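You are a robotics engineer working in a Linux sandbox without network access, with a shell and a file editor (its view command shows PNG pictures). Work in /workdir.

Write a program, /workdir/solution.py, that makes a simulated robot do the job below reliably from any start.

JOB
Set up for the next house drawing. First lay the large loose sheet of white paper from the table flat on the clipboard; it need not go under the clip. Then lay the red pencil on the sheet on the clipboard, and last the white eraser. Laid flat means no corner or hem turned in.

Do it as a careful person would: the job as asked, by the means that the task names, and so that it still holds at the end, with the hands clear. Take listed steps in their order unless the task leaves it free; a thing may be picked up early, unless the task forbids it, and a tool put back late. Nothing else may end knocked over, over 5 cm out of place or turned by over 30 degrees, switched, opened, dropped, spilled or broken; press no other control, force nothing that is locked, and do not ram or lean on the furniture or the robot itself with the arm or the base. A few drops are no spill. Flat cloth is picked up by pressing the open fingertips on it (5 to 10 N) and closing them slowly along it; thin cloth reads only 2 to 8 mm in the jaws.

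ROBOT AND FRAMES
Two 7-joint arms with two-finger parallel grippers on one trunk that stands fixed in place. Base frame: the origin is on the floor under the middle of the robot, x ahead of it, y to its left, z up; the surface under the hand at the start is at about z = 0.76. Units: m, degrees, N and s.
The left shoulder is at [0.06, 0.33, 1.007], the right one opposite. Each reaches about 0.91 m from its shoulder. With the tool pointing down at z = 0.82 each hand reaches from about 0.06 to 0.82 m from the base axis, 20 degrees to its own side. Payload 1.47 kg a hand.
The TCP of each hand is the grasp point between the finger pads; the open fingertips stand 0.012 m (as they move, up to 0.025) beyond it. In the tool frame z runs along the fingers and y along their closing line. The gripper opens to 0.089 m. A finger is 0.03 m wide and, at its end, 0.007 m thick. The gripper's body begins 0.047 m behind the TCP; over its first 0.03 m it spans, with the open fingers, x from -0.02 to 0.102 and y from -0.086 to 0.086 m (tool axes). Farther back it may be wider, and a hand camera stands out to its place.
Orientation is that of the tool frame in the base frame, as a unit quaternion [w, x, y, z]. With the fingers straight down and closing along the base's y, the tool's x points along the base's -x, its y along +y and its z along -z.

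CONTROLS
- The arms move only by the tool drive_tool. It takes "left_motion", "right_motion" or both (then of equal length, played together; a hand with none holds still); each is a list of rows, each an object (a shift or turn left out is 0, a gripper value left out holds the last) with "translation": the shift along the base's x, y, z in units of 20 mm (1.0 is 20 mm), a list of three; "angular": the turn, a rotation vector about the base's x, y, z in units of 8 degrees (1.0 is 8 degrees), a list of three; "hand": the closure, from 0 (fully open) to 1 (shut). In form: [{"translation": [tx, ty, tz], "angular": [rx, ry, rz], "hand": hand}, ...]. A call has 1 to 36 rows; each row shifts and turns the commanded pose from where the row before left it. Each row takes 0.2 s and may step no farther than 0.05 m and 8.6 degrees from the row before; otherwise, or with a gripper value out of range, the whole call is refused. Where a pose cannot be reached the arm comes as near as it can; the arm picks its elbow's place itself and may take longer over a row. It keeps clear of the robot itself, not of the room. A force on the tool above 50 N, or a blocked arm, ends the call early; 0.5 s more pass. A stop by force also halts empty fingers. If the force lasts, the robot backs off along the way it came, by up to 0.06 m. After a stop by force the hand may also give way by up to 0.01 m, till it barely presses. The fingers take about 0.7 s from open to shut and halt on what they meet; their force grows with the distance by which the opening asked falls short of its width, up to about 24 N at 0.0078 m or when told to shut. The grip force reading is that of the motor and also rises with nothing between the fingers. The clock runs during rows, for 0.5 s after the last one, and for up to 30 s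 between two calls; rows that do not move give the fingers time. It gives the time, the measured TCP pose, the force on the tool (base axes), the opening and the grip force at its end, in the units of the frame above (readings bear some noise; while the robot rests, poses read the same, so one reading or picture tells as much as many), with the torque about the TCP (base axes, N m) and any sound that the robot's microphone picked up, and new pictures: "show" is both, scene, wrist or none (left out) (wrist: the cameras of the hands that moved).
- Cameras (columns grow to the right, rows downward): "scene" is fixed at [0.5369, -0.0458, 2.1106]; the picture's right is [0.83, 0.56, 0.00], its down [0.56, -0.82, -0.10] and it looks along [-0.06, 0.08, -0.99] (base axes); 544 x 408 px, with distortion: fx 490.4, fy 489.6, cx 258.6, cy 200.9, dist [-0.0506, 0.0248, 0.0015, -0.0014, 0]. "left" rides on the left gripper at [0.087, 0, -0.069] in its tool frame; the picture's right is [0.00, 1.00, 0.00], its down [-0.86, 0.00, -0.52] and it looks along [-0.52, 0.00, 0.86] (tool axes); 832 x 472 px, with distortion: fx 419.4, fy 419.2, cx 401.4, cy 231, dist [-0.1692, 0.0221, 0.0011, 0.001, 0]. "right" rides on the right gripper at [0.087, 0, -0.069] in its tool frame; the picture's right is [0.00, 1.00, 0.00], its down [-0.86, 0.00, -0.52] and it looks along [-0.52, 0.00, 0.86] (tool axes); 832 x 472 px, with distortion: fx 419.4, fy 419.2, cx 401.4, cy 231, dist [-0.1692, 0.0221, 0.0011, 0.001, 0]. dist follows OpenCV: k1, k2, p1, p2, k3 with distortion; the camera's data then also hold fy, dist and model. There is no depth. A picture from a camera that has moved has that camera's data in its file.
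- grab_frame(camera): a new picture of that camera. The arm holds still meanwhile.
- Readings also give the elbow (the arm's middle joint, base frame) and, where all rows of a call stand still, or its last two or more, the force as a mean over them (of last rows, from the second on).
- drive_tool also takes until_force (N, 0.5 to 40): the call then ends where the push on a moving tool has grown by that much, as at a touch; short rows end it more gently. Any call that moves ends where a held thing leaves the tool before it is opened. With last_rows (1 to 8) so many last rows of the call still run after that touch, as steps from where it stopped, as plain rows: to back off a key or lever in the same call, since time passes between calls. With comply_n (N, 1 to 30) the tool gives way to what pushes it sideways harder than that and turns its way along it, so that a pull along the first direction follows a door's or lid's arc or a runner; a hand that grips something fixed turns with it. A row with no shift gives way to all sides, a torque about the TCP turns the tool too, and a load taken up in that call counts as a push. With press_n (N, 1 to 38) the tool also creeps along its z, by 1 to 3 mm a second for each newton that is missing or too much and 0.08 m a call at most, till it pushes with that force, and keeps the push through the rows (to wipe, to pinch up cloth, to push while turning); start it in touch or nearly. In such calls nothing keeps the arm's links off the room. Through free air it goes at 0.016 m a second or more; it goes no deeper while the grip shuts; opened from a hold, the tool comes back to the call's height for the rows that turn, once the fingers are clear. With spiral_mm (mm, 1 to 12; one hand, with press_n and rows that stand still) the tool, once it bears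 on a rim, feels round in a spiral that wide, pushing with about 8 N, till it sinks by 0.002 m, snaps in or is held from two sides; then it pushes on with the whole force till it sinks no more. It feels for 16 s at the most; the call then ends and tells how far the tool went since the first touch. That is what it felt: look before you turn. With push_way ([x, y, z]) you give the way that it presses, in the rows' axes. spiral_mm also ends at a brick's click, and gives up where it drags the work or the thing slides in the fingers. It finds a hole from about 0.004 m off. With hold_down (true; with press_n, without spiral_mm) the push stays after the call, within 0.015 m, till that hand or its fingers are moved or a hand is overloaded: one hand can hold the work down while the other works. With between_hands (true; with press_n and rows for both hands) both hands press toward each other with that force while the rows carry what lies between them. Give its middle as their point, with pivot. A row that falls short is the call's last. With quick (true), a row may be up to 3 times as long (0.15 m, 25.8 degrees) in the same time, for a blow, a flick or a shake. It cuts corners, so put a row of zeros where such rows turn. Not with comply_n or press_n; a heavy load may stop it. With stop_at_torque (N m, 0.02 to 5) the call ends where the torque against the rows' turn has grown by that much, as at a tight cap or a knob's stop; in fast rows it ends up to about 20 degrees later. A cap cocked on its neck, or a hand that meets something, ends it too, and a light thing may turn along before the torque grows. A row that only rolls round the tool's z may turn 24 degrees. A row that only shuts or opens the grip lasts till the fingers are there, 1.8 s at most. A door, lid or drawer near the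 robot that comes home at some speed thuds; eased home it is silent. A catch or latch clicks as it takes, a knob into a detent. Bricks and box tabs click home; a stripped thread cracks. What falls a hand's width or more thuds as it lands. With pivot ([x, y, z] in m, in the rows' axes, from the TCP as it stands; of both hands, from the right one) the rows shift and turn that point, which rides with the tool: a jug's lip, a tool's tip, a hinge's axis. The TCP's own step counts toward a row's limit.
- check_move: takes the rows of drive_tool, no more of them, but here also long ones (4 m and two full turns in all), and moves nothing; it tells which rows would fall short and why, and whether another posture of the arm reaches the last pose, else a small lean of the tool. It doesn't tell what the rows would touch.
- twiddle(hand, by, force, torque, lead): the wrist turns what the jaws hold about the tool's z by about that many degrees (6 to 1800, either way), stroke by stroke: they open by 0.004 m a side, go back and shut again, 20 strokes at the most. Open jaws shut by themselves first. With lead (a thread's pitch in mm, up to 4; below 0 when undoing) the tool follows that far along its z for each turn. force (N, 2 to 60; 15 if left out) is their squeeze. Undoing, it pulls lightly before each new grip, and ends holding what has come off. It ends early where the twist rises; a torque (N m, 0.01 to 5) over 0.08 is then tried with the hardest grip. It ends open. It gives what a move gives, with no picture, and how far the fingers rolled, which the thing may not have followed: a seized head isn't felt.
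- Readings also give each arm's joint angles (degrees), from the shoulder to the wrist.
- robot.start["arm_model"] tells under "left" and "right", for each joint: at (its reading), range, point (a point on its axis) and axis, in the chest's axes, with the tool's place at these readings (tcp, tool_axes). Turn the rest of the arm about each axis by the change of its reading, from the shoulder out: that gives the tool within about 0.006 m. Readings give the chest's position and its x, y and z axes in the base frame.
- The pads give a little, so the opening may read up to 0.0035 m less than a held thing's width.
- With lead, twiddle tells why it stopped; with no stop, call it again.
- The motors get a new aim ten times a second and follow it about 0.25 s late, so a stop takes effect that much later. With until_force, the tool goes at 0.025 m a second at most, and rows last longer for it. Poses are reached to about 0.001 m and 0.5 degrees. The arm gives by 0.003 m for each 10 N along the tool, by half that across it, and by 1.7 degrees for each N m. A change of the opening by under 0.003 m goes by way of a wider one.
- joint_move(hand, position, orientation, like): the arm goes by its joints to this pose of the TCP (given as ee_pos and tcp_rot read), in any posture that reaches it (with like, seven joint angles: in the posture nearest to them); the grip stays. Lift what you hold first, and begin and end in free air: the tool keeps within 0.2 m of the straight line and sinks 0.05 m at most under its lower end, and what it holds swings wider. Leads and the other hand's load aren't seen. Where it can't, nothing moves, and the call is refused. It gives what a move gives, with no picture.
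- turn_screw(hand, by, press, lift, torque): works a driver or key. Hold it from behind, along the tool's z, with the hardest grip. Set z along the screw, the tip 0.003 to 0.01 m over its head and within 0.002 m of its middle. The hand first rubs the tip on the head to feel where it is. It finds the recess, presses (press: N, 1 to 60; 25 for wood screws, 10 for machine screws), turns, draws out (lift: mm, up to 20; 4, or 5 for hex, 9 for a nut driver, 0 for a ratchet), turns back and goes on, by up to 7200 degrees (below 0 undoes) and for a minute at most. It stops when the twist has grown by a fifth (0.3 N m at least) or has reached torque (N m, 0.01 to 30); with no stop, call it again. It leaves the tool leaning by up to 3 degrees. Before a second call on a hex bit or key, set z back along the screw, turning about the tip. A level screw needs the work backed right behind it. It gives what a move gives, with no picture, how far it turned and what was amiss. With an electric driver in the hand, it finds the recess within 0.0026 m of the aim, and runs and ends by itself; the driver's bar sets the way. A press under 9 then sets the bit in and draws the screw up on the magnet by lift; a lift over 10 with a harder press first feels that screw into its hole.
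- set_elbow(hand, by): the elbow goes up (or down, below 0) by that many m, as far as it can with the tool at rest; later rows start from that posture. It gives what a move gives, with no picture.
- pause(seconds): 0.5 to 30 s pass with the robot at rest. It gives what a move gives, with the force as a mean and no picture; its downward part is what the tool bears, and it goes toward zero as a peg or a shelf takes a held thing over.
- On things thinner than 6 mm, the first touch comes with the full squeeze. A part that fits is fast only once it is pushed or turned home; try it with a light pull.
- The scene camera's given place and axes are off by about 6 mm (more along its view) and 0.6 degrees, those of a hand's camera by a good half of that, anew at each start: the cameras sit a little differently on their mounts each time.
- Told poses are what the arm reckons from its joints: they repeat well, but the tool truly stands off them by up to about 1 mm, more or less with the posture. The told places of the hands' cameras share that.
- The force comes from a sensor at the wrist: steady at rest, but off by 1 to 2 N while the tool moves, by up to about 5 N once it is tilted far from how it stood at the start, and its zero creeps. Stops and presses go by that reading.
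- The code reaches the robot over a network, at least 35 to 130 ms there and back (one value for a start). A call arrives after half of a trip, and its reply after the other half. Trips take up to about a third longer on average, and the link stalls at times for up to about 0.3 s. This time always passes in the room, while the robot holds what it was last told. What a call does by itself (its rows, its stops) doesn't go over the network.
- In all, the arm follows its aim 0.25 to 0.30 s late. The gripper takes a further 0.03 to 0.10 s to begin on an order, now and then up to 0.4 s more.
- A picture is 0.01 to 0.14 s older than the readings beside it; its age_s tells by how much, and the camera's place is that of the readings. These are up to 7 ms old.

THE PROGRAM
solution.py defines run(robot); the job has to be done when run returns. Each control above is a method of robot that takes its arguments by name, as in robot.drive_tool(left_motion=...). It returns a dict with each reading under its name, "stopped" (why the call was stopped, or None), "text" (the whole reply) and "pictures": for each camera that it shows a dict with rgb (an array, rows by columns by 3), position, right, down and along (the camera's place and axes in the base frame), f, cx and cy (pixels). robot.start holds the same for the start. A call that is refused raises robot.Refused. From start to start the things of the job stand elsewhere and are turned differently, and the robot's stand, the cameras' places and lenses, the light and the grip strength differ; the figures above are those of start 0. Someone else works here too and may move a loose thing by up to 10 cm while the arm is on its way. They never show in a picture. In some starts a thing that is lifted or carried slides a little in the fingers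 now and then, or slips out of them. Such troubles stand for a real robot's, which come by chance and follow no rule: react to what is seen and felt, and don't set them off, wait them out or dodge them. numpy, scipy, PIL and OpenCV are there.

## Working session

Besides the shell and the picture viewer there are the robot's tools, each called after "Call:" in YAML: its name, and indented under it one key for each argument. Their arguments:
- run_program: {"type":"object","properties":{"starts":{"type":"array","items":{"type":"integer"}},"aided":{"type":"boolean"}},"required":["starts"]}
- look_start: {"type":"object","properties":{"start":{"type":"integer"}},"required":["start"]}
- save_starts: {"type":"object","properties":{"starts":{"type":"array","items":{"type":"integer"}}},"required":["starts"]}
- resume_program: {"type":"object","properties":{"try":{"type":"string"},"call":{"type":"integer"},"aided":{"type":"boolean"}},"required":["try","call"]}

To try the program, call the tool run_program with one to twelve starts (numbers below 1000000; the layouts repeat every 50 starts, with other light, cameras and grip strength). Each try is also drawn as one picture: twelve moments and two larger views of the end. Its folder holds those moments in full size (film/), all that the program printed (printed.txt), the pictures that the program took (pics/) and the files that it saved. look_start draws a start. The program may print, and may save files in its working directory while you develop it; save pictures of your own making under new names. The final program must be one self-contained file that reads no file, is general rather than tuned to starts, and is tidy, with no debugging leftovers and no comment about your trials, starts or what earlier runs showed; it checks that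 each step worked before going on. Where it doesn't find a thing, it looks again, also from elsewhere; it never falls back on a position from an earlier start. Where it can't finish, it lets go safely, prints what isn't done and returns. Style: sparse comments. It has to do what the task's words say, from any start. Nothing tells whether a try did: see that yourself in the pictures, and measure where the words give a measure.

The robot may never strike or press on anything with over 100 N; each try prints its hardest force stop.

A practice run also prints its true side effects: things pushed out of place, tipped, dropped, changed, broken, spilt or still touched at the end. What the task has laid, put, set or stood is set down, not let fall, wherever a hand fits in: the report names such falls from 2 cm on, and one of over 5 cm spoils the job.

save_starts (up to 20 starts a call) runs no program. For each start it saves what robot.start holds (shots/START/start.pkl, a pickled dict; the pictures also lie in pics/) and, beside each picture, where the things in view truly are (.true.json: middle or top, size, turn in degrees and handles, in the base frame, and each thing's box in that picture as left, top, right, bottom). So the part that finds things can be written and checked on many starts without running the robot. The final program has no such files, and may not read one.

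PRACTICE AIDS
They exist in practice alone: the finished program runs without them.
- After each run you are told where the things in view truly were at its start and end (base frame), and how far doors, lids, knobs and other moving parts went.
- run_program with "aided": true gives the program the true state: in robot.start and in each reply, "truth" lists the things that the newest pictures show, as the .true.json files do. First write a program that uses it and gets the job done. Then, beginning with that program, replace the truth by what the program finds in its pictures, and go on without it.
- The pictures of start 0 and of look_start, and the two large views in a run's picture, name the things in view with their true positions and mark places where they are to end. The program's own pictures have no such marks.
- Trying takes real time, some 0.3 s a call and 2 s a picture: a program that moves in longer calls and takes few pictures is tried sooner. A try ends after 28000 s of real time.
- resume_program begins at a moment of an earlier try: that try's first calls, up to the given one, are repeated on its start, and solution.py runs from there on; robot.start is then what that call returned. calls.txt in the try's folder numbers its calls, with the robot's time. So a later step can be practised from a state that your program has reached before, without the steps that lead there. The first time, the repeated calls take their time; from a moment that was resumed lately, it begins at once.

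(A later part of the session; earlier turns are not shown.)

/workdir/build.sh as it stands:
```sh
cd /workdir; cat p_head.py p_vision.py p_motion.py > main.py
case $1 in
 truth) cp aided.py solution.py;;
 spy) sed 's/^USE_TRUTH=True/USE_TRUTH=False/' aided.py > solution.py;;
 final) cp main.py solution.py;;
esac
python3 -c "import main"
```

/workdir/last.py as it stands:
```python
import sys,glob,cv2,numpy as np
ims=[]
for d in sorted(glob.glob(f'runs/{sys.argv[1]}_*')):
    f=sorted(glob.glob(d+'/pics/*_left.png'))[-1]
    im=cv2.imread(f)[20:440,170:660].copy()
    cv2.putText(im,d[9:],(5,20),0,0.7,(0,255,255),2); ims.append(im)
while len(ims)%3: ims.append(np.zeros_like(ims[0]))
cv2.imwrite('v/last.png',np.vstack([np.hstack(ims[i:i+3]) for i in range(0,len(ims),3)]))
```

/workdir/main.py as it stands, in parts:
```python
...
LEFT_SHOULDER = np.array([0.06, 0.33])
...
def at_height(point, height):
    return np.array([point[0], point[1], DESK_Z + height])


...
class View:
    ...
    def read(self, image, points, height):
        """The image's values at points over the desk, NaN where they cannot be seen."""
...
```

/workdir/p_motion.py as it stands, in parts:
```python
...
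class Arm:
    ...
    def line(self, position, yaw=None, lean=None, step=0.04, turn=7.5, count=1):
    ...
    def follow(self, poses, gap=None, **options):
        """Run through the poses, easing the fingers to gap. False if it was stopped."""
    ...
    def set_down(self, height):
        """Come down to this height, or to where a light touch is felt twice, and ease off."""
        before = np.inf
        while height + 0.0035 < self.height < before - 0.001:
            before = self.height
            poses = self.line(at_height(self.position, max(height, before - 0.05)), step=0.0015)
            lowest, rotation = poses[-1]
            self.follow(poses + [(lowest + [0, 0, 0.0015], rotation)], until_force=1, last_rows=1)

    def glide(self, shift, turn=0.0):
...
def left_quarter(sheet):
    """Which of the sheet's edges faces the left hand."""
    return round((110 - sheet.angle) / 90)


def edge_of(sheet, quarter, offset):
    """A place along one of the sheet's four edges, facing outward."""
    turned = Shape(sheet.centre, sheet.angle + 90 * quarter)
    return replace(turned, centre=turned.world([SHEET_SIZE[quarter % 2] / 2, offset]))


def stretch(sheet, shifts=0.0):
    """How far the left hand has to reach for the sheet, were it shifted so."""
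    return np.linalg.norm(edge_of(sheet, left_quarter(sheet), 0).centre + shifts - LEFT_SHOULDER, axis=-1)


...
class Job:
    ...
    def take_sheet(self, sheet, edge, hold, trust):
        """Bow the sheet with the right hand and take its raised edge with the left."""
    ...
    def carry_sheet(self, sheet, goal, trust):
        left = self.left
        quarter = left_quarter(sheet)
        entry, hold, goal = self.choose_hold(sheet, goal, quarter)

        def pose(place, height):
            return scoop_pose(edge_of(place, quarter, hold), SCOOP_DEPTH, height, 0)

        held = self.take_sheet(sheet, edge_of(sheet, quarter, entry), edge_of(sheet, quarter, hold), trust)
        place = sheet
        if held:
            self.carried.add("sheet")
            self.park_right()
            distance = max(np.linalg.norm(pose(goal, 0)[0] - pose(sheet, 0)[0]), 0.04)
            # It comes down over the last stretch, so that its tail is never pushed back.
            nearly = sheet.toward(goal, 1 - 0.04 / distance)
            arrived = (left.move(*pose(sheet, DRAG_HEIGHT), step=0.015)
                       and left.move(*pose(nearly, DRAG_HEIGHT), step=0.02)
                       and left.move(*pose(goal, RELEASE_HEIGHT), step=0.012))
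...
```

View /workdir/v/a.png

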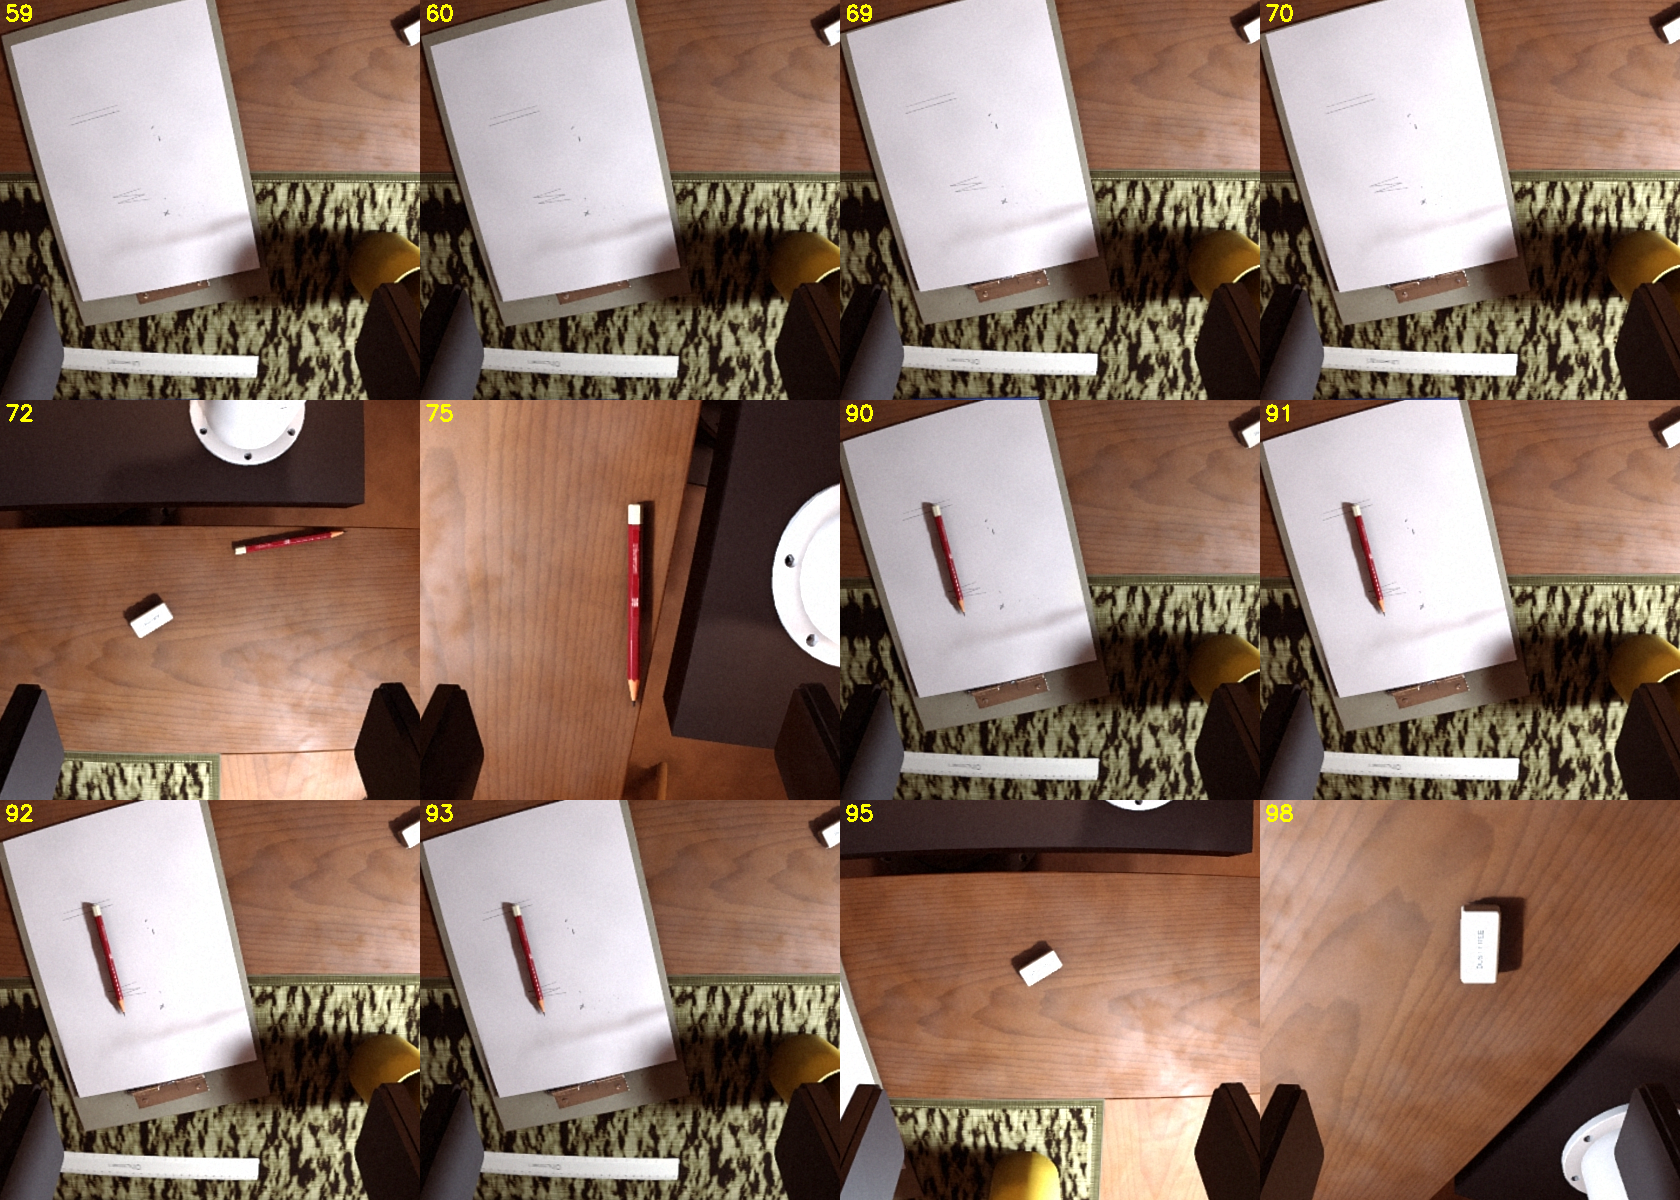

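```bash
cd /workdir && python3 - <<'P'
s=open('p_motion.py').read()
def rep(a,b):
    global s
    assert s.count(a)==1,a
    s=s.replace(a,b)
rep('''        """Come down to this height, or to where a light touch is felt twice, and ease off."""
        before = np.inf
        while height + 0.0035 < self.height < before - 0.001:
            before = self.height
            poses = self.line(at_height(self.position, max(height, before - 0.05)), step=0.0015)
            lowest, rotation = poses[-1]
            self.follow(poses + [(lowest + [0, 0, 0.0015], rotation)], until_force=1, last_rows=1)
''','''        """Come down to this height and ease off; a touch felt well above it has to be firm."""
        for force, margin in ((1, 0.0035), (1, 0.0035), (1.5, 0.006), (2.5, 0.008), (4, 0.008)):
            if self.height > height + margin:
                poses = self.line(at_height(self.position, max(height, self.height - 0.05)), step=0.0015)
                lowest, rotation = poses[-1]
                self.follow(poses + [(lowest + [0, 0, 0.0015], rotation)], until_force=force, last_rows=1)
''')
rep('''    return np.linalg.norm(edge_of(sheet, left_quarter(sheet), 0).centre + shifts - LEFT_SHOULDER, axis=-1)
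''','''    edge = edge_of(sheet, left_quarter(sheet), 0)
    return np.linalg.norm(edge.centre + shifts - LEFT_SHOULDER, axis=-1)
''')
rep('''        held = self.take_sheet(sheet, edge_of(sheet, quarter, entry), edge_of(sheet, quarter, hold), trust)
''','''        held = self.take_sheet(sheet, edge_of(sheet, quarter, entry),
                               edge_of(sheet, quarter, hold), trust)
''')
open('p_motion.py','w').write(s)
P
sh build.sh spy; awk 'length>104' main.py; grep -h "set_down" runs/0[34]*/log.txt | awk '{print $7, ($0 ~ /STOP/ ? "STOP":"")}' | tr -d ']' | awk '{printf "%.3f%s\n",$1,$2}' | sort | uniq -c; grep -n "set_down" -B2 -A2 runs/045_start53/log.txt | head -8 | cut -c1-260
```

```text
                     if both_ways(seen) > 0.5 and np.sort(seen + hidden)[1] > 0.7 and shape.score > 0.55)
                poses = self.line(at_height(self.position, max(height, self.height - 0.05)), step=0.0015)
                self.follow(poses + [(lowest + [0, 0, 0.0015], rotation)], until_force=force, last_rows=1)
            points, yaws = np.linspace(grasp.point, route[-1].point, 12), np.linspace(grasp.yaw, yaw, 12)
     10 0.791
      2 0.791STOP
     43 0.792
      1 0.792STOP
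     19 0.793
      2 0.793STOP
      7 0.794
      7 0.795
      4 0.796
      2 0.796STOP
      1 0.799
      1 0.801
      1 0.803
      1 0.804
      1 0.809
119-92 167.4 lay_item/carry_item l p[0.5544, -0.0852, 0.8076] F[-0.7, 0.7, -0.5] g0.008 ez1.17 j7 -63.8 J[-119, -47, 151, 79]   
120-      >> two B pencil [0.554, -0.09, 0.786] -91.0  
121:93 169.2 lay_item/carry_item/set_down l p[0.5544, -0.0863, 0.809] F[-0.5, 0.7, 0.3] g0.008 ez1.17 j7 -63.8 J[-119, -47, 151, 79]   
122-94 171.0 lay_item/carry_item l p[0.5544, -0.0863, 0.8093] F[-0.2, 0.1, 0.2] g0.024 ez1.17 j7 -63.8 J[-120, -48, 151, 78]   
123-      >> two B pencil [0.551, -0.091, 0.767] -91.0  
--
154-117 209.9 lay_item/carry_item l p[0.4947, -0.0848, 0.8065] F[-0.3, 0.2, 0.2] g0.0198 ez1.21 j7 -39.5 J[30, 36, 15, 94]   
155-      >> eraser [0.494, -0.084, 0.786] -90.0  
```

```bash
cd /workdir && python3 - <<'P'
s=open('p_motion.py').read()
def rep(a,b):
    global s
    assert s.count(a)==1,a
    s=s.replace(a,b)
rep('''                poses = self.line(at_height(self.position, max(height, self.height - 0.05)), step=0.0015)
                lowest, rotation = poses[-1]
                self.follow(poses + [(lowest + [0, 0, 0.0015], rotation)], until_force=force, last_rows=1)
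''','''                lowest = at_height(self.position, max(height, self.height - 0.05))
                poses = self.line(lowest, step=0.0015) + [(lowest + [0, 0, 0.0015], self.rotation)]
                self.follow(poses, until_force=force, last_rows=1)
''')
open('p_motion.py','w').write(s)
P
sh build.sh spy; grep -n "pick l" runs/045_start53/log.txt | tail -8 | cut -c1-120; cat > solution.py <<'P'
import sys; sys.path.insert(0,'/workdir')
import main as M
def run(robot):
    class R:
        start=robot.start
        def drive_tool(s,**k):
            r=robot.drive_tool(**k); print(k['until_force'],r['left_ee_pos'],r['stopped'],r['text'][:260].replace('\n',' | ')); return r
    M.Arm(R(),'left').set_down(0.0312)
P
```

```text
99:76 137.6 lay_item/pick l p[0.3807, 0.3395, 0.7857] F[-0.5, 0.4, 0.3] g0.0 ez1.30 j7 -12.7 J[-131, 9, 126, 158]   
100:77 139.4 lay_item/pick l p[0.3807, 0.3395, 0.7857] F[-0.3, 0.3, 0.2] g0.0339 ez1.30 j7 -12.7 J[-131, 9, 126, 158]   
111:85 153.7 lay_item/pick l p[0.3817, 0.3929, 0.8808] F[-0.2, 0.2, -0.3] g0.0339 ez1.28 j7 -11.3 J[-141, 30, 131, 151] 
115:89 160.2 lay_item/pick l p[0.382, 0.3929, 0.7855] F[-0.1, 0.4, 0.2] g0.0339 ez1.30 j7 -18.5 J[-128, 10, 113, 157]   
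116:90 161.7 lay_item/pick l p[0.3821, 0.3928, 0.7855] F[-0.1, 0.3, 0.2] g0.008 ez1.30 j7 -18.5 J[-128, 10, 113, 157]   
146:110 197.3 lay_item/pick l p[0.3167, 0.2627, 0.8806] F[-0.4, 0.4, 0.2] g0.0454 ez1.27 j7 -46.9 J[11, -35, 3, 163]   
150:114 203.7 lay_item/pick l p[0.3169, 0.2624, 0.7851] F[-0.3, 0.6, 0.2] g0.0454 ez1.30 j7 -46.2 J[11, -17, 4, 170]   
151:115 205.2 lay_item/pick l p[0.3175, 0.2622, 0.7858] F[-1.1, 0.7, 2.5] g0.0198 ez1.30 j7 -46.2 J[11, -17, 4, 170]   
```

Call:
resume_program:
  try: "045_start53"
  call: 92
  aided: true

```text
start 53: the program ran to its end; ended at 172 s after 2 calls; force stops 0; side effects: pencil is still touched; picture: runs/046_start53/film.png
truly, at the start (base frame, m): scrap paper sheet middle [0.53, -0.39, 0.76], its own corners [[0.423, -0.537, 0.76], [0.633, -0.54, 0.76], [0.637, -0.243, 0.76], [0.427, -0.24, 0.76]], 100% lying open; clipboard top [0.517, -0.088, 0.763], turned -90.0 degrees; two B pencil middle [0.384, 0.34, 0.764], turned -23.0 degrees; eraser middle [0.318, 0.264, 0.766], turned -60.0 degrees; lamp head middle [0.65, 0.464, 1.061], turned to 0.0 degrees (shut -25.0, open 20.0); pencil pot middle [0.648, 0.157, 0.81], turned -90.0 degrees; wire clip middle [0.522, 0.05, 0.765], turned to -0.8 degrees (shut -1.0, open 75.0); lamp switch middle [0.618, 0.457, 0.793], turned to 10.0 degrees (shut -10.0, open 10.0); clipboard middle [0.521, -0.065, 0.764], turned -90.0 degrees; drawing lamp middle [0.65, 0.485, 0.922], turned -90.0 degrees; broad set square middle [0.814, 0.219, 0.761], turned -82.0 degrees
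truly, at the end (base frame, m): scrap paper sheet middle [0.522, -0.087, 0.764], its own corners [[0.415, -0.234, 0.763], [0.625, -0.237, 0.763], [0.629, 0.06, 0.768], [0.419, 0.063, 0.77]], 100% lying open; clipboard top [0.517, -0.088, 0.763], turned -90.0 degrees; two B pencil middle [0.554, -0.091, 0.771], turned -91.0 degrees; clipboard middle [0.521, -0.065, 0.764], turned -90.0 degrees; wire clip middle [0.522, 0.05, 0.765], turned to -0.8 degrees (shut -1.0, open 75.0); long ruler middle [0.779, -0.14, 0.761], turned 88.0 degrees; pencil pot middle [0.648, 0.157, 0.81], turned -90.0 degrees; art brush middle [0.841, -0.17, 0.765], turned -87.0 degrees; ink pad middle [0.883, 0.04, 0.767], turned -90.0 degrees; sponge middle [0.941, -0.13, 0.776]; broad set square middle [0.814, 0.219, 0.761], turned -82.0 degrees; hard pencil middle [0.541, -0.65, 0.764], turned -8.0 degrees; ink pad lid middle [0.956, 0.04, 0.777], turned to 172.0 degrees (shut 0.0, open 172.0); soft pencil middle [0.536, -0.685, 0.764], turned 3.0 degrees
truly, parts that move: lamp head turns from -25 (shut) to 20 (open) degrees: 0 at the start, 0 to 0 on the way, 0 at the end; wire clip turns from -1 (shut) to 75 (open) degrees: -0.8 at the start, -0.8 to -0.8 on the way, -0.8 at the end; lamp switch turns from -10 (shut) to 10 (open) degrees: 10 at the start, 10 to 10 on the way, 10 at the end; paint box lid turns from 0 (shut) to 172 (open) degrees: 172 at the start, 172 to 172 on the way, 172 at the end; shavings drawer slides from 0 (shut) to 50 (open) mm: 0 at the start, 0 to 0 on the way, 0 at the end; ink pad lid turns from 0 (shut) to 172 (open) degrees: 172 at the start, 172 to 172 on the way, 172 at the end
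1 [0.5545, -0.0861, 0.8091] None time: 169.2 | left_ee_pos: [0.5545, -0.0861, 0.8091] | left_tcp_rot: [0.002, -0.703, 0.711, -0.004] | left_force: [-0.5, 0.7, 0.3] | left_wrist_torque: [-0.13, -0.08, 0.0] | left_finger_gap: 0.008 | left_gripper_force: 21.6 | left_joint angles: [-119.7, -47.7, 151.3, 79.3, 
1 [0.5547, -0.0862, 0.7927] None time: 172.4 | left_ee_pos: [0.5547, -0.0862, 0.7927] | left_tcp_rot: [0.002, -0.703, 0.711, -0.004] | left_force: [-0.3, 0.4, 0.1] | left_wrist_torque: [-0.09, -0.05, 0.01] | left_finger_gap: 0.008 | left_gripper_force: 21.9 | left_joint angles: [-119.7, -49.2, 151.4, 79.6,
```

```bash
cd /workdir && sh build.sh spy && cp p_motion.py v/p_motion_3a.py
```

```text
(no output)
```

Call:
run_program:
  starts: [152,154,157,159,162,165,173,181,191,192]
  aided: true

```text
start 152: the program ran to its end; ended at 272 s after 145 calls; force stops 0; side effects: none; picture: runs/047_start152/film.png
truly, at the start (base frame, m): scrap paper sheet middle [0.484, -0.34, 0.76], its own corners [[0.38, -0.49, 0.76], [0.59, -0.488, 0.76], [0.587, -0.191, 0.76], [0.377, -0.193, 0.76]], 100% lying open; clipboard top [0.553, -0.046, 0.763], turned -85.0 degrees; two B pencil middle [0.357, 0.449, 0.764], turned -61.0 degrees; eraser middle [0.353, -0.093, 0.766], turned -83.0 degrees; wire clip middle [0.544, 0.092, 0.765], turned to -0.8 degrees (shut -1.0, open 75.0); clipboard middle [0.554, -0.022, 0.764], turned -85.0 degrees; pencil pot middle [0.707, 0.229, 0.81], turned -90.0 degrees; lamp head middle [0.6, 0.514, 1.061], turned to 0.0 degrees (shut -25.0, open 20.0); lamp switch middle [0.568, 0.507, 0.793], turned to 10.0 degrees (shut -10.0, open 10.0)
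truly, at the end (base frame, m): scrap paper sheet middle [0.554, -0.039, 0.764], its own corners [[0.462, -0.196, 0.763], [0.671, -0.178, 0.763], [0.646, 0.118, 0.769], [0.437, 0.1, 0.769]], 100% lying open; clipboard top [0.553, -0.046, 0.763], turned -84.0 degrees; two B pencil middle [0.581, -0.036, 0.767], turned -85.0 degrees; eraser middle [0.522, -0.045, 0.769], turned -85.0 degrees; clipboard middle [0.554, -0.022, 0.764], turned -84.0 degrees; hard pencil middle [0.6, -0.578, 0.764], turned -8.0 degrees; soft pencil middle [0.595, -0.613, 0.764], turned 3.0 degrees
truly, parts that move: wire clip turns from -1 (shut) to 75 (open) degrees: -0.8 at the start, -0.8 to -0.8 on the way, -0.8 at the end; lamp head turns from -25 (shut) to 20 (open) degrees: 0 at the start, 0 to 0 on the way, 0 at the end; lamp switch turns from -10 (shut) to 10 (open) degrees: 10 at the start, 10 to 10 on the way, 10 at the end; shavings drawer slides from 0 (shut) to 50 (open) mm: 0 at the start, 0 to 0 on the way, 0 at the end; ink pad lid turns from 0 (shut) to 172 (open) degrees: 172 at the start, 172 to 172 on the way, 172 at the end

start 154: the program ran to its end; ended at 220 s after 114 calls; force stops 0; side effects: none; picture: runs/047_start154/film.png
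truly, at the start (base frame, m): scrap paper sheet middle [0.48, -0.34, 0.76], its own corners [[0.374, -0.488, 0.76], [0.583, -0.49, 0.76], [0.587, -0.193, 0.76], [0.377, -0.191, 0.76]], 100% lying open; clipboard top [0.538, -0.012, 0.763], turned 90.0 degrees; two B pencil middle [0.407, 0.232, 0.764], turned -11.0 degrees; eraser middle [0.273, -0.019, 0.766], turned 44.0 degrees; wire clip middle [0.532, -0.15, 0.766], turned to -0.8 degrees (shut -1.0, open 75.0); clipboard middle [0.534, -0.035, 0.764], turned 90.0 degrees; pencil pot middle [0.624, 0.207, 0.81], turned -90.0 degrees
truly, at the end (base frame, m): scrap paper sheet middle [0.54, -0.017, 0.764], its own corners [[0.428, -0.161, 0.769], [0.638, -0.17, 0.769], [0.651, 0.126, 0.763], [0.442, 0.136, 0.763]], 100% lying open; clipboard top [0.538, -0.012, 0.763], turned 90.0 degrees; two B pencil middle [0.574, -0.026, 0.767], turned 87.0 degrees; eraser middle [0.515, -0.024, 0.769], turned 87.0 degrees; clipboard middle [0.534, -0.035, 0.764], turned 90.0 degrees; hard pencil middle [0.517, -0.6, 0.764], turned -8.0 degrees; soft pencil middle [0.512, -0.635, 0.764], turned 3.0 degrees; pencil pot middle [0.624, 0.207, 0.81], turned -90.0 degrees
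truly, parts that move: wire clip turns from -1 (shut) to 75 (open) degrees: -0.8 at the start, -0.8 to -0.8 on the way, -0.8 at the end; lamp head turns from -25 (shut) to 20 (open) degrees: 0 at the start, 0 to 0 on the way, 0 at the end; lamp switch turns from -10 (shut) to 10 (open) degrees: 10 at the start, 10 to 10 on the way, 10 at the end; ink pad lid turns from 0 (shut) to 172 (open) degrees: 172 at the start, 172 to 172 on the way, 172 at the end; shavings drawer slides from 0 (shut) to 50 (open) mm: 0 at the start, 0 to 0 on the way, 0 at the end

start 157: the program ran to its end; ended at 234 s after 126 calls; force stops 0; side effects: none; picture: runs/047_start157/film.png
truly, at the start (base frame, m): scrap paper sheet middle [0.43, -0.34, 0.76], its own corners [[0.323, -0.487, 0.76], [0.533, -0.49, 0.76], [0.537, -0.193, 0.76], [0.327, -0.19, 0.76]], 100% lying open; clipboard top [0.478, -0.016, 0.763], turned 0.0 degrees; two B pencil middle [0.301, 0.196, 0.764], turned 167.0 degrees; eraser middle [0.219, -0.097, 0.766], turned -97.0 degrees; pencil pot middle [0.53, 0.207, 0.81], turned -90.0 degrees; clipboard middle [0.455, -0.012, 0.764], turned 0.0 degrees; wire clip middle [0.34, -0.011, 0.765], turned to -0.8 degrees (shut -1.0, open 75.0); long ruler middle [0.661, -0.09, 0.761], turned 88.0 degrees; broad set square middle [0.696, 0.269, 0.761], turned -82.0 degrees; ink pad middle [0.765, 0.09, 0.767], turned -90.0 degrees; art brush middle [0.723, -0.12, 0.765], turned -87.0 degrees
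truly, at the end (base frame, m): scrap paper sheet middle [0.475, -0.017, 0.764], its own corners [[0.326, 0.088, 0.769], [0.327, -0.122, 0.769], [0.624, -0.121, 0.763], [0.623, 0.089, 0.763]], 100% lying open; clipboard top [0.478, -0.016, 0.763], turned 0.0 degrees; two B pencil middle [0.508, -0.015, 0.767], turned -90.0 degrees; eraser middle [0.448, -0.019, 0.769], turned -90.0 degrees; clipboard middle [0.455, -0.012, 0.764], turned 0.0 degrees; pencil pot middle [0.53, 0.207, 0.81], turned -90.0 degrees; hard pencil middle [0.423, -0.6, 0.764], turned -8.0 degrees; colour pencil middle [0.623, -0.5, 0.764], turned -2.0 degrees; soft pencil middle [0.418, -0.635, 0.764], turned 3.0 degrees; long ruler middle [0.661, -0.09, 0.761], turned 88.0 degrees; colour pencil middle [0.613, -0.535, 0.764], turned 1.0 degrees
truly, parts that move: wire clip turns from -1 (shut) to 75 (open) degrees: -0.8 at the start, -0.8 to -0.8 on the way, -0.8 at the end; lamp switch turns from -10 (shut) to 10 (open) degrees: 10 at the start, 10 to 10 on the way, 10 at the end; lamp head turns from -25 (shut) to 20 (open) degrees: 0 at the start, 0 to 0 on the way, 0 at the end; paint box lid turns from 0 (shut) to 172 (open) degrees: 172 at the start, 172 to 172 on the way, 172 at the end; ink pad lid turns from 0 (shut) to 172 (open) degrees: 172 at the start, 172 to 172 on the way, 172 at the end

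start 159: the program ran to its end; ended at 376 s after 199 calls; force stops 0; side effects: none; picture: runs/047_start159/film.png
truly, at the start (base frame, m): scrap paper sheet middle [0.428, -0.237, 0.76], its own corners [[0.319, -0.383, 0.76], [0.529, -0.388, 0.76], [0.537, -0.091, 0.76], [0.327, -0.086, 0.76]], 100% lying open; clipboard top [0.483, 0.055, 0.763], turned 16.0 degrees; two B pencil middle [0.414, 0.331, 0.764], turned -18.0 degrees; eraser middle [0.296, 0.401, 0.766], turned 142.0 degrees; pencil pot middle [0.592, 0.307, 0.81], turned -90.0 degrees; clipboard middle [0.46, 0.052, 0.764], turned 16.0 degrees; wire clip middle [0.35, 0.021, 0.765], turned to -0.8 degrees (shut -1.0, open 75.0); lamp switch middle [0.518, 0.607, 0.793], turned to 10.0 degrees (shut -10.0, open 10.0); drawing lamp middle [0.55, 0.635, 0.922], turned -90.0 degrees; broad set square middle [0.758, 0.369, 0.761], turned -82.0 degrees; long ruler middle [0.723, 0.01, 0.761], turned 88.0 degrees; art brush middle [0.785, -0.02, 0.765], turned -87.0 degrees
truly, at the end (base frame, m): scrap paper sheet middle [0.481, 0.051, 0.764], its own corners [[0.308, 0.108, 0.77], [0.37, -0.093, 0.768], [0.654, -0.006, 0.763], [0.592, 0.195, 0.763]], 100% lying open; clipboard top [0.484, 0.055, 0.763], turned 16.0 degrees; two B pencil middle [0.492, 0.022, 0.767], turned 18.0 degrees; eraser middle [0.471, 0.078, 0.769], turned 18.0 degrees; clipboard middle [0.46, 0.052, 0.764], turned 16.0 degrees; hard pencil middle [0.485, -0.5, 0.764], turned -8.0 degrees; soft pencil middle [0.48, -0.535, 0.764], turned 3.0 degrees; colour pencil middle [0.685, -0.4, 0.764], turned -2.0 degrees; colour pencil middle [0.675, -0.435, 0.764], turned 1.0 degrees; long ruler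 middle [0.723, 0.01, 0.761], turned 88.0 degrees; pencil pot middle [0.592, 0.307, 0.81], turned -90.0 degrees
truly, parts that move: wire clip turns from -1 (shut) to 75 (open) degrees: -0.8 at the start, -0.8 to -0.8 on the way, -0.8 at the end; lamp switch turns from -10 (shut) to 10 (open) degrees: 10 at the start, 10 to 10 on the way, 10 at the end; shavings drawer slides from 0 (shut) to 50 (open) mm: 0 at the start, 0 to 0 on the way, 0 at the end; lamp head turns from -25 (shut) to 20 (open) degrees: 0 at the start, 0 to 0 on the way, 0 at the end

start 162: the program ran to its end; ended at 253 s after 134 calls; force stops 0; side effects: none; picture: runs/047_start162/film.png
truly, at the start (base frame, m): scrap paper sheet middle [0.43, -0.24, 0.76], its own corners [[0.323, -0.387, 0.76], [0.533, -0.39, 0.76], [0.537, -0.093, 0.76], [0.327, -0.09, 0.76]], 100% lying open; clipboard top [0.518, 0.086, 0.763], turned 180.0 degrees; two B pencil middle [0.514, 0.491, 0.764], turned 134.0 degrees; eraser middle [0.239, 0.319, 0.766], turned 85.0 degrees; clipboard middle [0.541, 0.082, 0.764], turned 180.0 degrees; lamp head middle [0.55, 0.614, 1.061], turned to 0.0 degrees (shut -25.0, open 20.0); pencil pot middle [0.657, 0.337, 0.81], turned -90.0 degrees; wire clip middle [0.656, 0.08, 0.765], turned to -0.8 degrees (shut -1.0, open 75.0)
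truly, at the end (base frame, m): scrap paper sheet middle [0.517, 0.082, 0.764], its own corners [[0.664, -0.025, 0.768], [0.667, 0.184, 0.769], [0.371, 0.189, 0.763], [0.367, -0.02, 0.763]], 100% lying open; clipboard top [0.518, 0.086, 0.763], turned 180.0 degrees; two B pencil middle [0.55, 0.084, 0.767], turned 89.0 degrees; eraser middle [0.478, 0.08, 0.769], turned 89.0 degrees; clipboard middle [0.541, 0.082, 0.764], turned 180.0 degrees; hard pencil middle [0.55, -0.47, 0.764], turned -8.0 degrees; soft pencil middle [0.545, -0.505, 0.764], turned 3.0 degrees; pencil pot middle [0.657, 0.337, 0.81], turned -90.0 degrees
truly, parts that move: lamp head turns from -25 (shut) to 20 (open) degrees: 0 at the start, 0 to 0 on the way, 0 at the end; wire clip turns from -1 (shut) to 75 (open) degrees: -0.8 at the start, -0.8 to -0.8 on the way, -0.8 at the end; shavings drawer slides from 0 (shut) to 50 (open) mm: 0 at the start, 0 to 0 on the way, 0 at the end; lamp switch turns from -10 (shut) to 10 (open) degrees: 10 at the start, 10 to 10 on the way, 10 at the end; ink pad lid turns from 0 (shut) to 172 (open) degrees: 172 at the start, 172 to 172 on the way, 172 at the end; tin lid turns from 0 (shut) to 110 (open) degrees: -0 at the start, -0 to -0 on the way, -0 at the end

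start 165: the program ran to its end; ended at 208 s after 107 calls; force stops 0; side effects: none; picture: runs/047_start165/film.png
truly, at the start (base frame, m): scrap paper sheet middle [0.43, -0.34, 0.76], its own corners [[0.323, -0.487, 0.76], [0.533, -0.49, 0.76], [0.537, -0.193, 0.76], [0.327, -0.19, 0.76]], 100% lying open; clipboard top [0.362, -0.058, 0.763], turned -175.0 degrees; two B pencil middle [0.444, 0.305, 0.764], turned 132.0 degrees; eraser middle [0.216, 0.188, 0.766], turned 161.0 degrees; pencil pot middle [0.657, 0.247, 0.81], turned -90.0 degrees; lamp head middle [0.55, 0.514, 1.061], turned to 0.0 degrees (shut -25.0, open 20.0); lamp switch middle [0.518, 0.507, 0.793], turned to 10.0 degrees (shut -10.0, open 10.0); clipboard middle [0.386, -0.059, 0.764], turned -175.0 degrees; drawing lamp middle [0.55, 0.535, 0.922], turned -90.0 degrees; wire clip middle [0.5, -0.05, 0.765], turned to -0.8 degrees (shut -1.0, open 75.0); broad set square middle [0.823, 0.309, 0.761], turned -82.0 degrees
truly, at the end (base frame, m): scrap paper sheet middle [0.368, -0.059, 0.764], its own corners [[0.211, 0.033, 0.763], [0.229, -0.177, 0.763], [0.525, -0.151, 0.769], [0.507, 0.058, 0.769]], 100% lying open; clipboard top [0.362, -0.058, 0.763], turned -175.0 degrees; two B pencil middle [0.399, -0.056, 0.767], turned 95.0 degrees; eraser middle [0.34, -0.063, 0.769], turned -85.0 degrees; clipboard middle [0.386, -0.059, 0.764], turned -175.0 degrees; hard pencil middle [0.55, -0.56, 0.764], turned -8.0 degrees; soft pencil middle [0.545, -0.595, 0.764], turned 3.0 degrees
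truly, parts that move: lamp head turns from -25 (shut) to 20 (open) degrees: 0 at the start, 0 to 0 on the way, 0 at the end; lamp switch turns from -10 (shut) to 10 (open) degrees: 10 at the start, 10 to 10 on the way, 10 at the end; wire clip turns from -1 (shut) to 75 (open) degrees: -0.8 at the start, -0.8 to -0.8 on the way, -0.8 at the end; shavings drawer slides from 0 (shut) to 50 (open) mm: 0 at the start, 0 to 0 on the way, 0 at the end; pencil drawer slides from 0 (shut) to 320 (open) mm: 0 at the start, 0 to 0 on the way, 0 at the end; instrument drawer slides from 0 (shut) to 320 (open) mm: 0 at the start, 0 to 0 on the way, 0 at the end

start 173: the program ran to its end; ended at 216 s after 118 calls; force stops 0; side effects: none; picture: runs/047_start173/film.png
truly, at the start (base frame, m): scrap paper sheet middle [0.48, -0.29, 0.76], its own corners [[0.373, -0.437, 0.76], [0.583, -0.44, 0.76], [0.587, -0.143, 0.76], [0.377, -0.14, 0.76]], 100% lying open; clipboard top [0.597, 0.072, 0.763], turned 90.0 degrees; two B pencil middle [0.274, 0.438, 0.764], turned 60.0 degrees; eraser middle [0.425, 0.152, 0.766], turned -42.0 degrees; wire clip middle [0.591, -0.066, 0.765], turned to -0.8 degrees (shut -1.0, open 75.0); lamp head middle [0.6, 0.564, 1.061], turned to 0.0 degrees (shut -25.0, open 20.0); clipboard middle [0.593, 0.049, 0.764], turned 90.0 degrees; pencil pot middle [0.707, 0.287, 0.81], turned -90.0 degrees; lamp switch middle [0.568, 0.557, 0.793], turned to 10.0 degrees (shut -10.0, open 10.0)
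truly, at the end (base frame, m): scrap paper sheet middle [0.6, 0.073, 0.764], its own corners [[0.492, -0.074, 0.769], [0.702, -0.078, 0.768], [0.707, 0.219, 0.763], [0.497, 0.223, 0.763]], 100% lying open; clipboard top [0.597, 0.072, 0.763], turned 90.0 degrees; two B pencil middle [0.634, 0.074, 0.767], turned 88.0 degrees; eraser middle [0.572, 0.07, 0.769], turned -91.0 degrees; clipboard middle [0.593, 0.049, 0.764], turned 90.0 degrees; wire clip middle [0.591, -0.066, 0.765], turned to -0.8 degrees (shut -1.0, open 75.0); hard pencil middle [0.6, -0.52, 0.764], turned -8.0 degrees; soft pencil middle [0.595, -0.555, 0.764], turned 3.0 degrees
truly, parts that move: wire clip turns from -1 (shut) to 75 (open) degrees: -0.8 at the start, -0.8 to -0.8 on the way, -0.8 at the end; lamp head turns from -25 (shut) to 20 (open) degrees: 0 at the start, 0 to 0 on the way, 0 at the end; lamp switch turns from -10 (shut) to 10 (open) degrees: 10 at the start, 10 to 10 on the way, 10 at the end; shavings drawer slides from 0 (shut) to 50 (open) mm: 0 at the start, 0 to 0 on the way, 0 at the end; ink pad lid turns from 0 (shut) to 172 (open) degrees: 172 at the start, 172 to 172 on the way, 172 at the end; tin lid turns from 0 (shut) to 110 (open) degrees: -0 at the start, -0 to -0 on the way, -0 at the end

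start 181: the program ran to its end; ended at 267 s after 141 calls; force stops 0; side effects: none; picture: runs/047_start181/film.png
truly, at the start (base frame, m): scrap paper sheet middle [0.43, -0.24, 0.76], its own corners [[0.323, -0.387, 0.76], [0.533, -0.39, 0.76], [0.537, -0.093, 0.76], [0.327, -0.09, 0.76]], 100% lying open; clipboard top [0.545, 0.045, 0.763], turned -7.0 degrees; two B pencil middle [0.525, 0.466, 0.764], turned -6.0 degrees; eraser middle [0.245, 0.195, 0.766], turned 6.0 degrees; clipboard middle [0.522, 0.052, 0.764], turned -7.0 degrees; wire clip middle [0.408, 0.067, 0.765], turned to -0.8 degrees (shut -1.0, open 75.0); lamp head middle [0.55, 0.614, 1.061], turned to 0.0 degrees (shut -25.0, open 20.0); pencil pot middle [0.657, 0.36, 0.81], turned -90.0 degrees; lamp switch middle [0.518, 0.607, 0.793], turned to 10.0 degrees (shut -10.0, open 10.0); drawing lamp middle [0.55, 0.635, 0.922], turned -90.0 degrees; hard pencil middle [0.55, -0.447, 0.764], turned -8.0 degrees; long ruler middle [0.788, 0.063, 0.761], turned 88.0 degrees
truly, at the end (base frame, m): scrap paper sheet middle [0.544, 0.051, 0.764], its own corners [[0.411, 0.175, 0.768], [0.383, -0.033, 0.77], [0.677, -0.073, 0.763], [0.705, 0.135, 0.763]], 100% lying open; clipboard top [0.545, 0.045, 0.763], turned -7.0 degrees; two B pencil middle [0.577, 0.049, 0.767], turned 83.0 degrees; eraser middle [0.515, 0.053, 0.769], turned 82.0 degrees; hard pencil middle [0.55, -0.447, 0.764], turned -8.0 degrees; clipboard middle [0.522, 0.052, 0.764], turned -7.0 degrees; wire clip middle [0.408, 0.067, 0.765], turned to -0.8 degrees (shut -1.0, open 75.0); soft pencil middle [0.545, -0.482, 0.764], turned 3.0 degrees
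truly, parts that move: wire clip turns from -1 (shut) to 75 (open) degrees: -0.8 at the start, -0.8 to -0.8 on the way, -0.8 at the end; lamp head turns from -25 (shut) to 20 (open) degrees: 0 at the start, 0 to 0 on the way, 0 at the end; lamp switch turns from -10 (shut) to 10 (open) degrees: 10 at the start, 10 to 10 on the way, 10 at the end; shavings drawer slides from 0 (shut) to 50 (open) mm: 0 at the start, 0 to 0 on the way, 0 at the end; tin lid turns from 0 (shut) to 110 (open) degrees: -0 at the start, -0 to -0 on the way, -0 at the end

start 191: the program ran to its end; ended at 217 s after 112 calls; force stops 0; side effects: none; picture: runs/047_start191/film.png
truly, at the start (base frame, m): scrap paper sheet middle [0.63, -0.39, 0.76], its own corners [[0.523, -0.537, 0.76], [0.733, -0.54, 0.76], [0.737, -0.243, 0.76], [0.527, -0.24, 0.76]], 100% lying open; clipboard top [0.495, -0.015, 0.763], turned -179.0 degrees; two B pencil middle [0.63, 0.316, 0.764], turned 39.0 degrees; eraser middle [0.415, 0.283, 0.766], turned -142.0 degrees; clipboard middle [0.518, -0.018, 0.764], turned -179.0 degrees; wire clip middle [0.633, -0.018, 0.765], turned to -0.8 degrees (shut -1.0, open 75.0); pencil pot middle [0.772, 0.157, 0.81], turned -90.0 degrees
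truly, at the end (base frame, m): scrap paper sheet middle [0.492, -0.017, 0.764], its own corners [[0.343, 0.087, 0.763], [0.344, -0.123, 0.763], [0.64, -0.122, 0.768], [0.639, 0.088, 0.769]], 100% lying open; clipboard top [0.495, -0.015, 0.763], turned -179.0 degrees; two B pencil middle [0.526, -0.016, 0.767], turned 90.0 degrees; eraser middle [0.466, -0.02, 0.769], turned -89.0 degrees; clipboard middle [0.518, -0.018, 0.764], turned -179.0 degrees
truly, parts that move: wire clip turns from -1 (shut) to 75 (open) degrees: -0.8 at the start, -0.8 to -0.8 on the way, -0.8 at the end; lamp head turns from -25 (shut) to 20 (open) degrees: 0 at the start, 0 to 0 on the way, 0 at the end; lamp switch turns from -10 (shut) to 10 (open) degrees: 10 at the start, 10 to 10 on the way, 10 at the end; tin lid turns from 0 (shut) to 110 (open) degrees: -0 at the start, -0 to -0 on the way, -0 at the end

start 192: the program ran to its end; ended at 235 s after 128 calls; force stops 0; side effects: none; picture: runs/047_start192/film.png
truly, at the start (base frame, m): scrap paper sheet middle [0.43, -0.29, 0.76], its own corners [[0.324, -0.438, 0.76], [0.534, -0.44, 0.76], [0.537, -0.143, 0.76], [0.327, -0.141, 0.76]], 100% lying open; clipboard top [0.539, 0.033, 0.763], turned 91.0 degrees; two B pencil middle [0.381, 0.359, 0.764], turned -18.0 degrees; eraser middle [0.367, 0.147, 0.766], turned -76.0 degrees; lamp head middle [0.55, 0.564, 1.061], turned to 0.0 degrees (shut -25.0, open 20.0); pencil pot middle [0.593, 0.257, 0.81], turned -90.0 degrees; lamp switch middle [0.518, 0.557, 0.793], turned to 10.0 degrees (shut -10.0, open 10.0); drawing lamp middle [0.55, 0.585, 0.922], turned -90.0 degrees; wire clip middle [0.538, -0.105, 0.766], turned to -0.8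 degrees (shut -1.0, open 75.0); broad set square middle [0.759, 0.319, 0.761], turned -82.0 degrees; clipboard middle [0.536, 0.01, 0.764], turned 91.0 degrees
truly, at the end (base frame, m): scrap paper sheet middle [0.535, 0.032, 0.764], its own corners [[0.432, -0.118, 0.768], [0.642, -0.115, 0.77], [0.637, 0.182, 0.763], [0.427, 0.179, 0.763]], 100% lying open; clipboard top [0.539, 0.033, 0.763], turned 91.0 degrees; two B pencil middle [0.563, 0.029, 0.767], turned 92.0 degrees; eraser middle [0.503, 0.028, 0.769], turned -89.0 degrees; clipboard middle [0.536, 0.01, 0.764], turned 91.0 degrees; wire clip middle [0.538, -0.105, 0.765], turned to -0.8 degrees (shut -1.0, open 75.0); hard pencil middle [0.486, -0.55, 0.764], turned -8.0 degrees; soft pencil middle [0.481, -0.585, 0.764], turned 3.0 degrees; pencil pot middle [0.593, 0.257, 0.81], turned -90.0 degrees; colour pencil middle [0.686, -0.45, 0.764], turned -2.0 degrees; long ruler middle [0.724, -0.04, 0.761], turned 88.0 degrees; colour pencil middle [0.676, -0.485, 0.764], turned 1.0 degrees
truly, parts that move: lamp head turns from -25 (shut) to 20 (open) degrees: 0 at the start, 0 to 0 on the way, 0 at the end; lamp switch turns from -10 (shut) to 10 (open) degrees: 10 at the start, 10 to 10 on the way, 10 at the end; wire clip turns from -1 (shut) to 75 (open) degrees: -0.8 at the start, -0.8 to -0.8 on the way, -0.8 at the end; ink pad lid turns from 0 (shut) to 172 (open) degrees: 172 at the start, 172 to 172 on the way, 172 at the end; shavings drawer slides from 0 (shut) to 50 (open) mm: 0 at the start, 0 to 0 on the way, 0 at the end
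```

```bash
cd /workdir; sh odd.sh 047 | cut -c1-420; python3 last.py 047
```

```text
== runs/047_start152 
  ERR:sheet [ 0.48 -0.349] 90.7 s0.83 err [-4. -9.] 0.2; e0.0060; e-0.0010; JM65; pencil off 0.000 yaw 117 tilt 0 w 0.008; down0.793; eraser off 0.000 yaw 97 tilt 0 w 0.02; SLIP@100; eraser off 0.000 yaw 96 tilt 0 w 0.02; down0.7921; ERR:clipboard [ 0.677 -0.394] 1.1 s0.59 err [ 123. -372.] 85.1; NUDGE | min ez 1.1
== runs/047_start154 
  e-0.0020; e-0.0130; pencil off 0.000 yaw -13 tilt 0 w 0.008; down0.793; eraser off 0.000 yaw 44 tilt 0 w 0.02; down0.7923; JM107 | min ez 1.07
== runs/047_start157 
  e-0.0020; e-0.0100; SLIP@39; e-0.0010; e-0.0090; pencil off 0.000 yaw -12 tilt 0 w 0.008; down0.7925; eraser off 0.000 yaw 83 tilt 0 w 0.02; down0.7905; JM119 | min ez 1.12
== runs/047_start159 
  e-0.0060; e-0.0140; SHORT@46 96.1 lay_sheet/carry_sheet/take_sheet/reach; SHORT@47 97.0 lay_sheet/carry_sheet/take_sheet/reach; e-0.0060; e-0.0140; SHORT@69 140.3 lay_sheet/carry_sheet/take_sheet/reach; e-0.0060; e-0.0140; SHORT@93 185.6 lay_sheet/carry_sheet/take_sheet/reach; e-0.0060; e-0.0130; JM134; pencil off 0.000 yaw -18 tilt 0 w 0.008; MISS; pencil off 0.000 yaw -5 tilt 0 w 0.008; down0.7921; eraser off 0.0
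== runs/047_start162 
  e0.0040; e-0.0020; pencil off -0.013 yaw 134 tilt 0 w 0.008; down0.7924; refused; refused; eraser off 0.000 yaw 86 tilt -20 w 0.02; MISS; eraser off 0.000 yaw 91 tilt 0 w 0.02; down0.7941; down0.7932; NUDGE | min ez 1.05
== runs/047_start165 
  e0.0060; e-0.0030; pencil off 0.000 yaw 133 tilt 0 w 0.008; down0.7921; JM76; eraser off 0.000 yaw -19 tilt 0 w 0.02; down0.7916 | min ez 1.14
== runs/047_start173 
  e0.0030; e-0.0030; pencil off 0.000 yaw 61 tilt 0 w 0.008; ERR:pencil [0.269 0.428] 59.0 s0.98 err [ -5. -10.] -1.0; MISS; pencil off 0.000 yaw 58 tilt 0 w 0.008; down0.7912; eraser off 0.000 yaw 139 tilt 0 w 0.02; down0.7913 | min ez 1.02
== runs/047_start181 
  JM7; e0.0040; e-0.0030; none:pencil; none:pencil; none:pencil; ERR:pencil [0.521 0.457] 175.9 s0.97 err [-4. -9.] 1.9; none:pencil; pencil off 0.000 yaw -4 tilt 0 w 0.008; MISS; none:pencil; none:pencil; none:pencil; ERR:pencil [0.612 0.432] 176.0 s0.96 err [-7. -8.] 2.0; pencil off 0.039 yaw -5 tilt 0 w 0.008; down0.7927; eraser off 0.000 yaw 6 tilt 0 w 0.02; down0.7931 | min ez 1.04
== runs/047_start191 
  e-0.0010; e-0.0090; NUDGE; pencil off 0.000 yaw 39 tilt 0 w 0.008; down0.7919; eraser off 0.000 yaw 38 tilt 0 w 0.02; down0.7922 | min ez 1.09
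== runs/047_start192 
  none:clipboard; none:clipboard; none:clipboard; e0.0020; e-0.0060; ERR:clipboard [ 0.472 -0.048] 0.1 s0.57 err [-64. -58.] -90.9; NUDGE; pencil off 0.000 yaw -19 tilt 0 w 0.008; down0.7938; ERR:pencil [0.561 0.021] 91.2 s1.00 err [-2. -8.] -0.8; eraser off 0.000 yaw 104 tilt 0 w 0.02; down0.7927; ERR:pencil [0.561 0.021] 91.3 s1.00 err [-2. -8.] -0.7 | min ez 1.07
```

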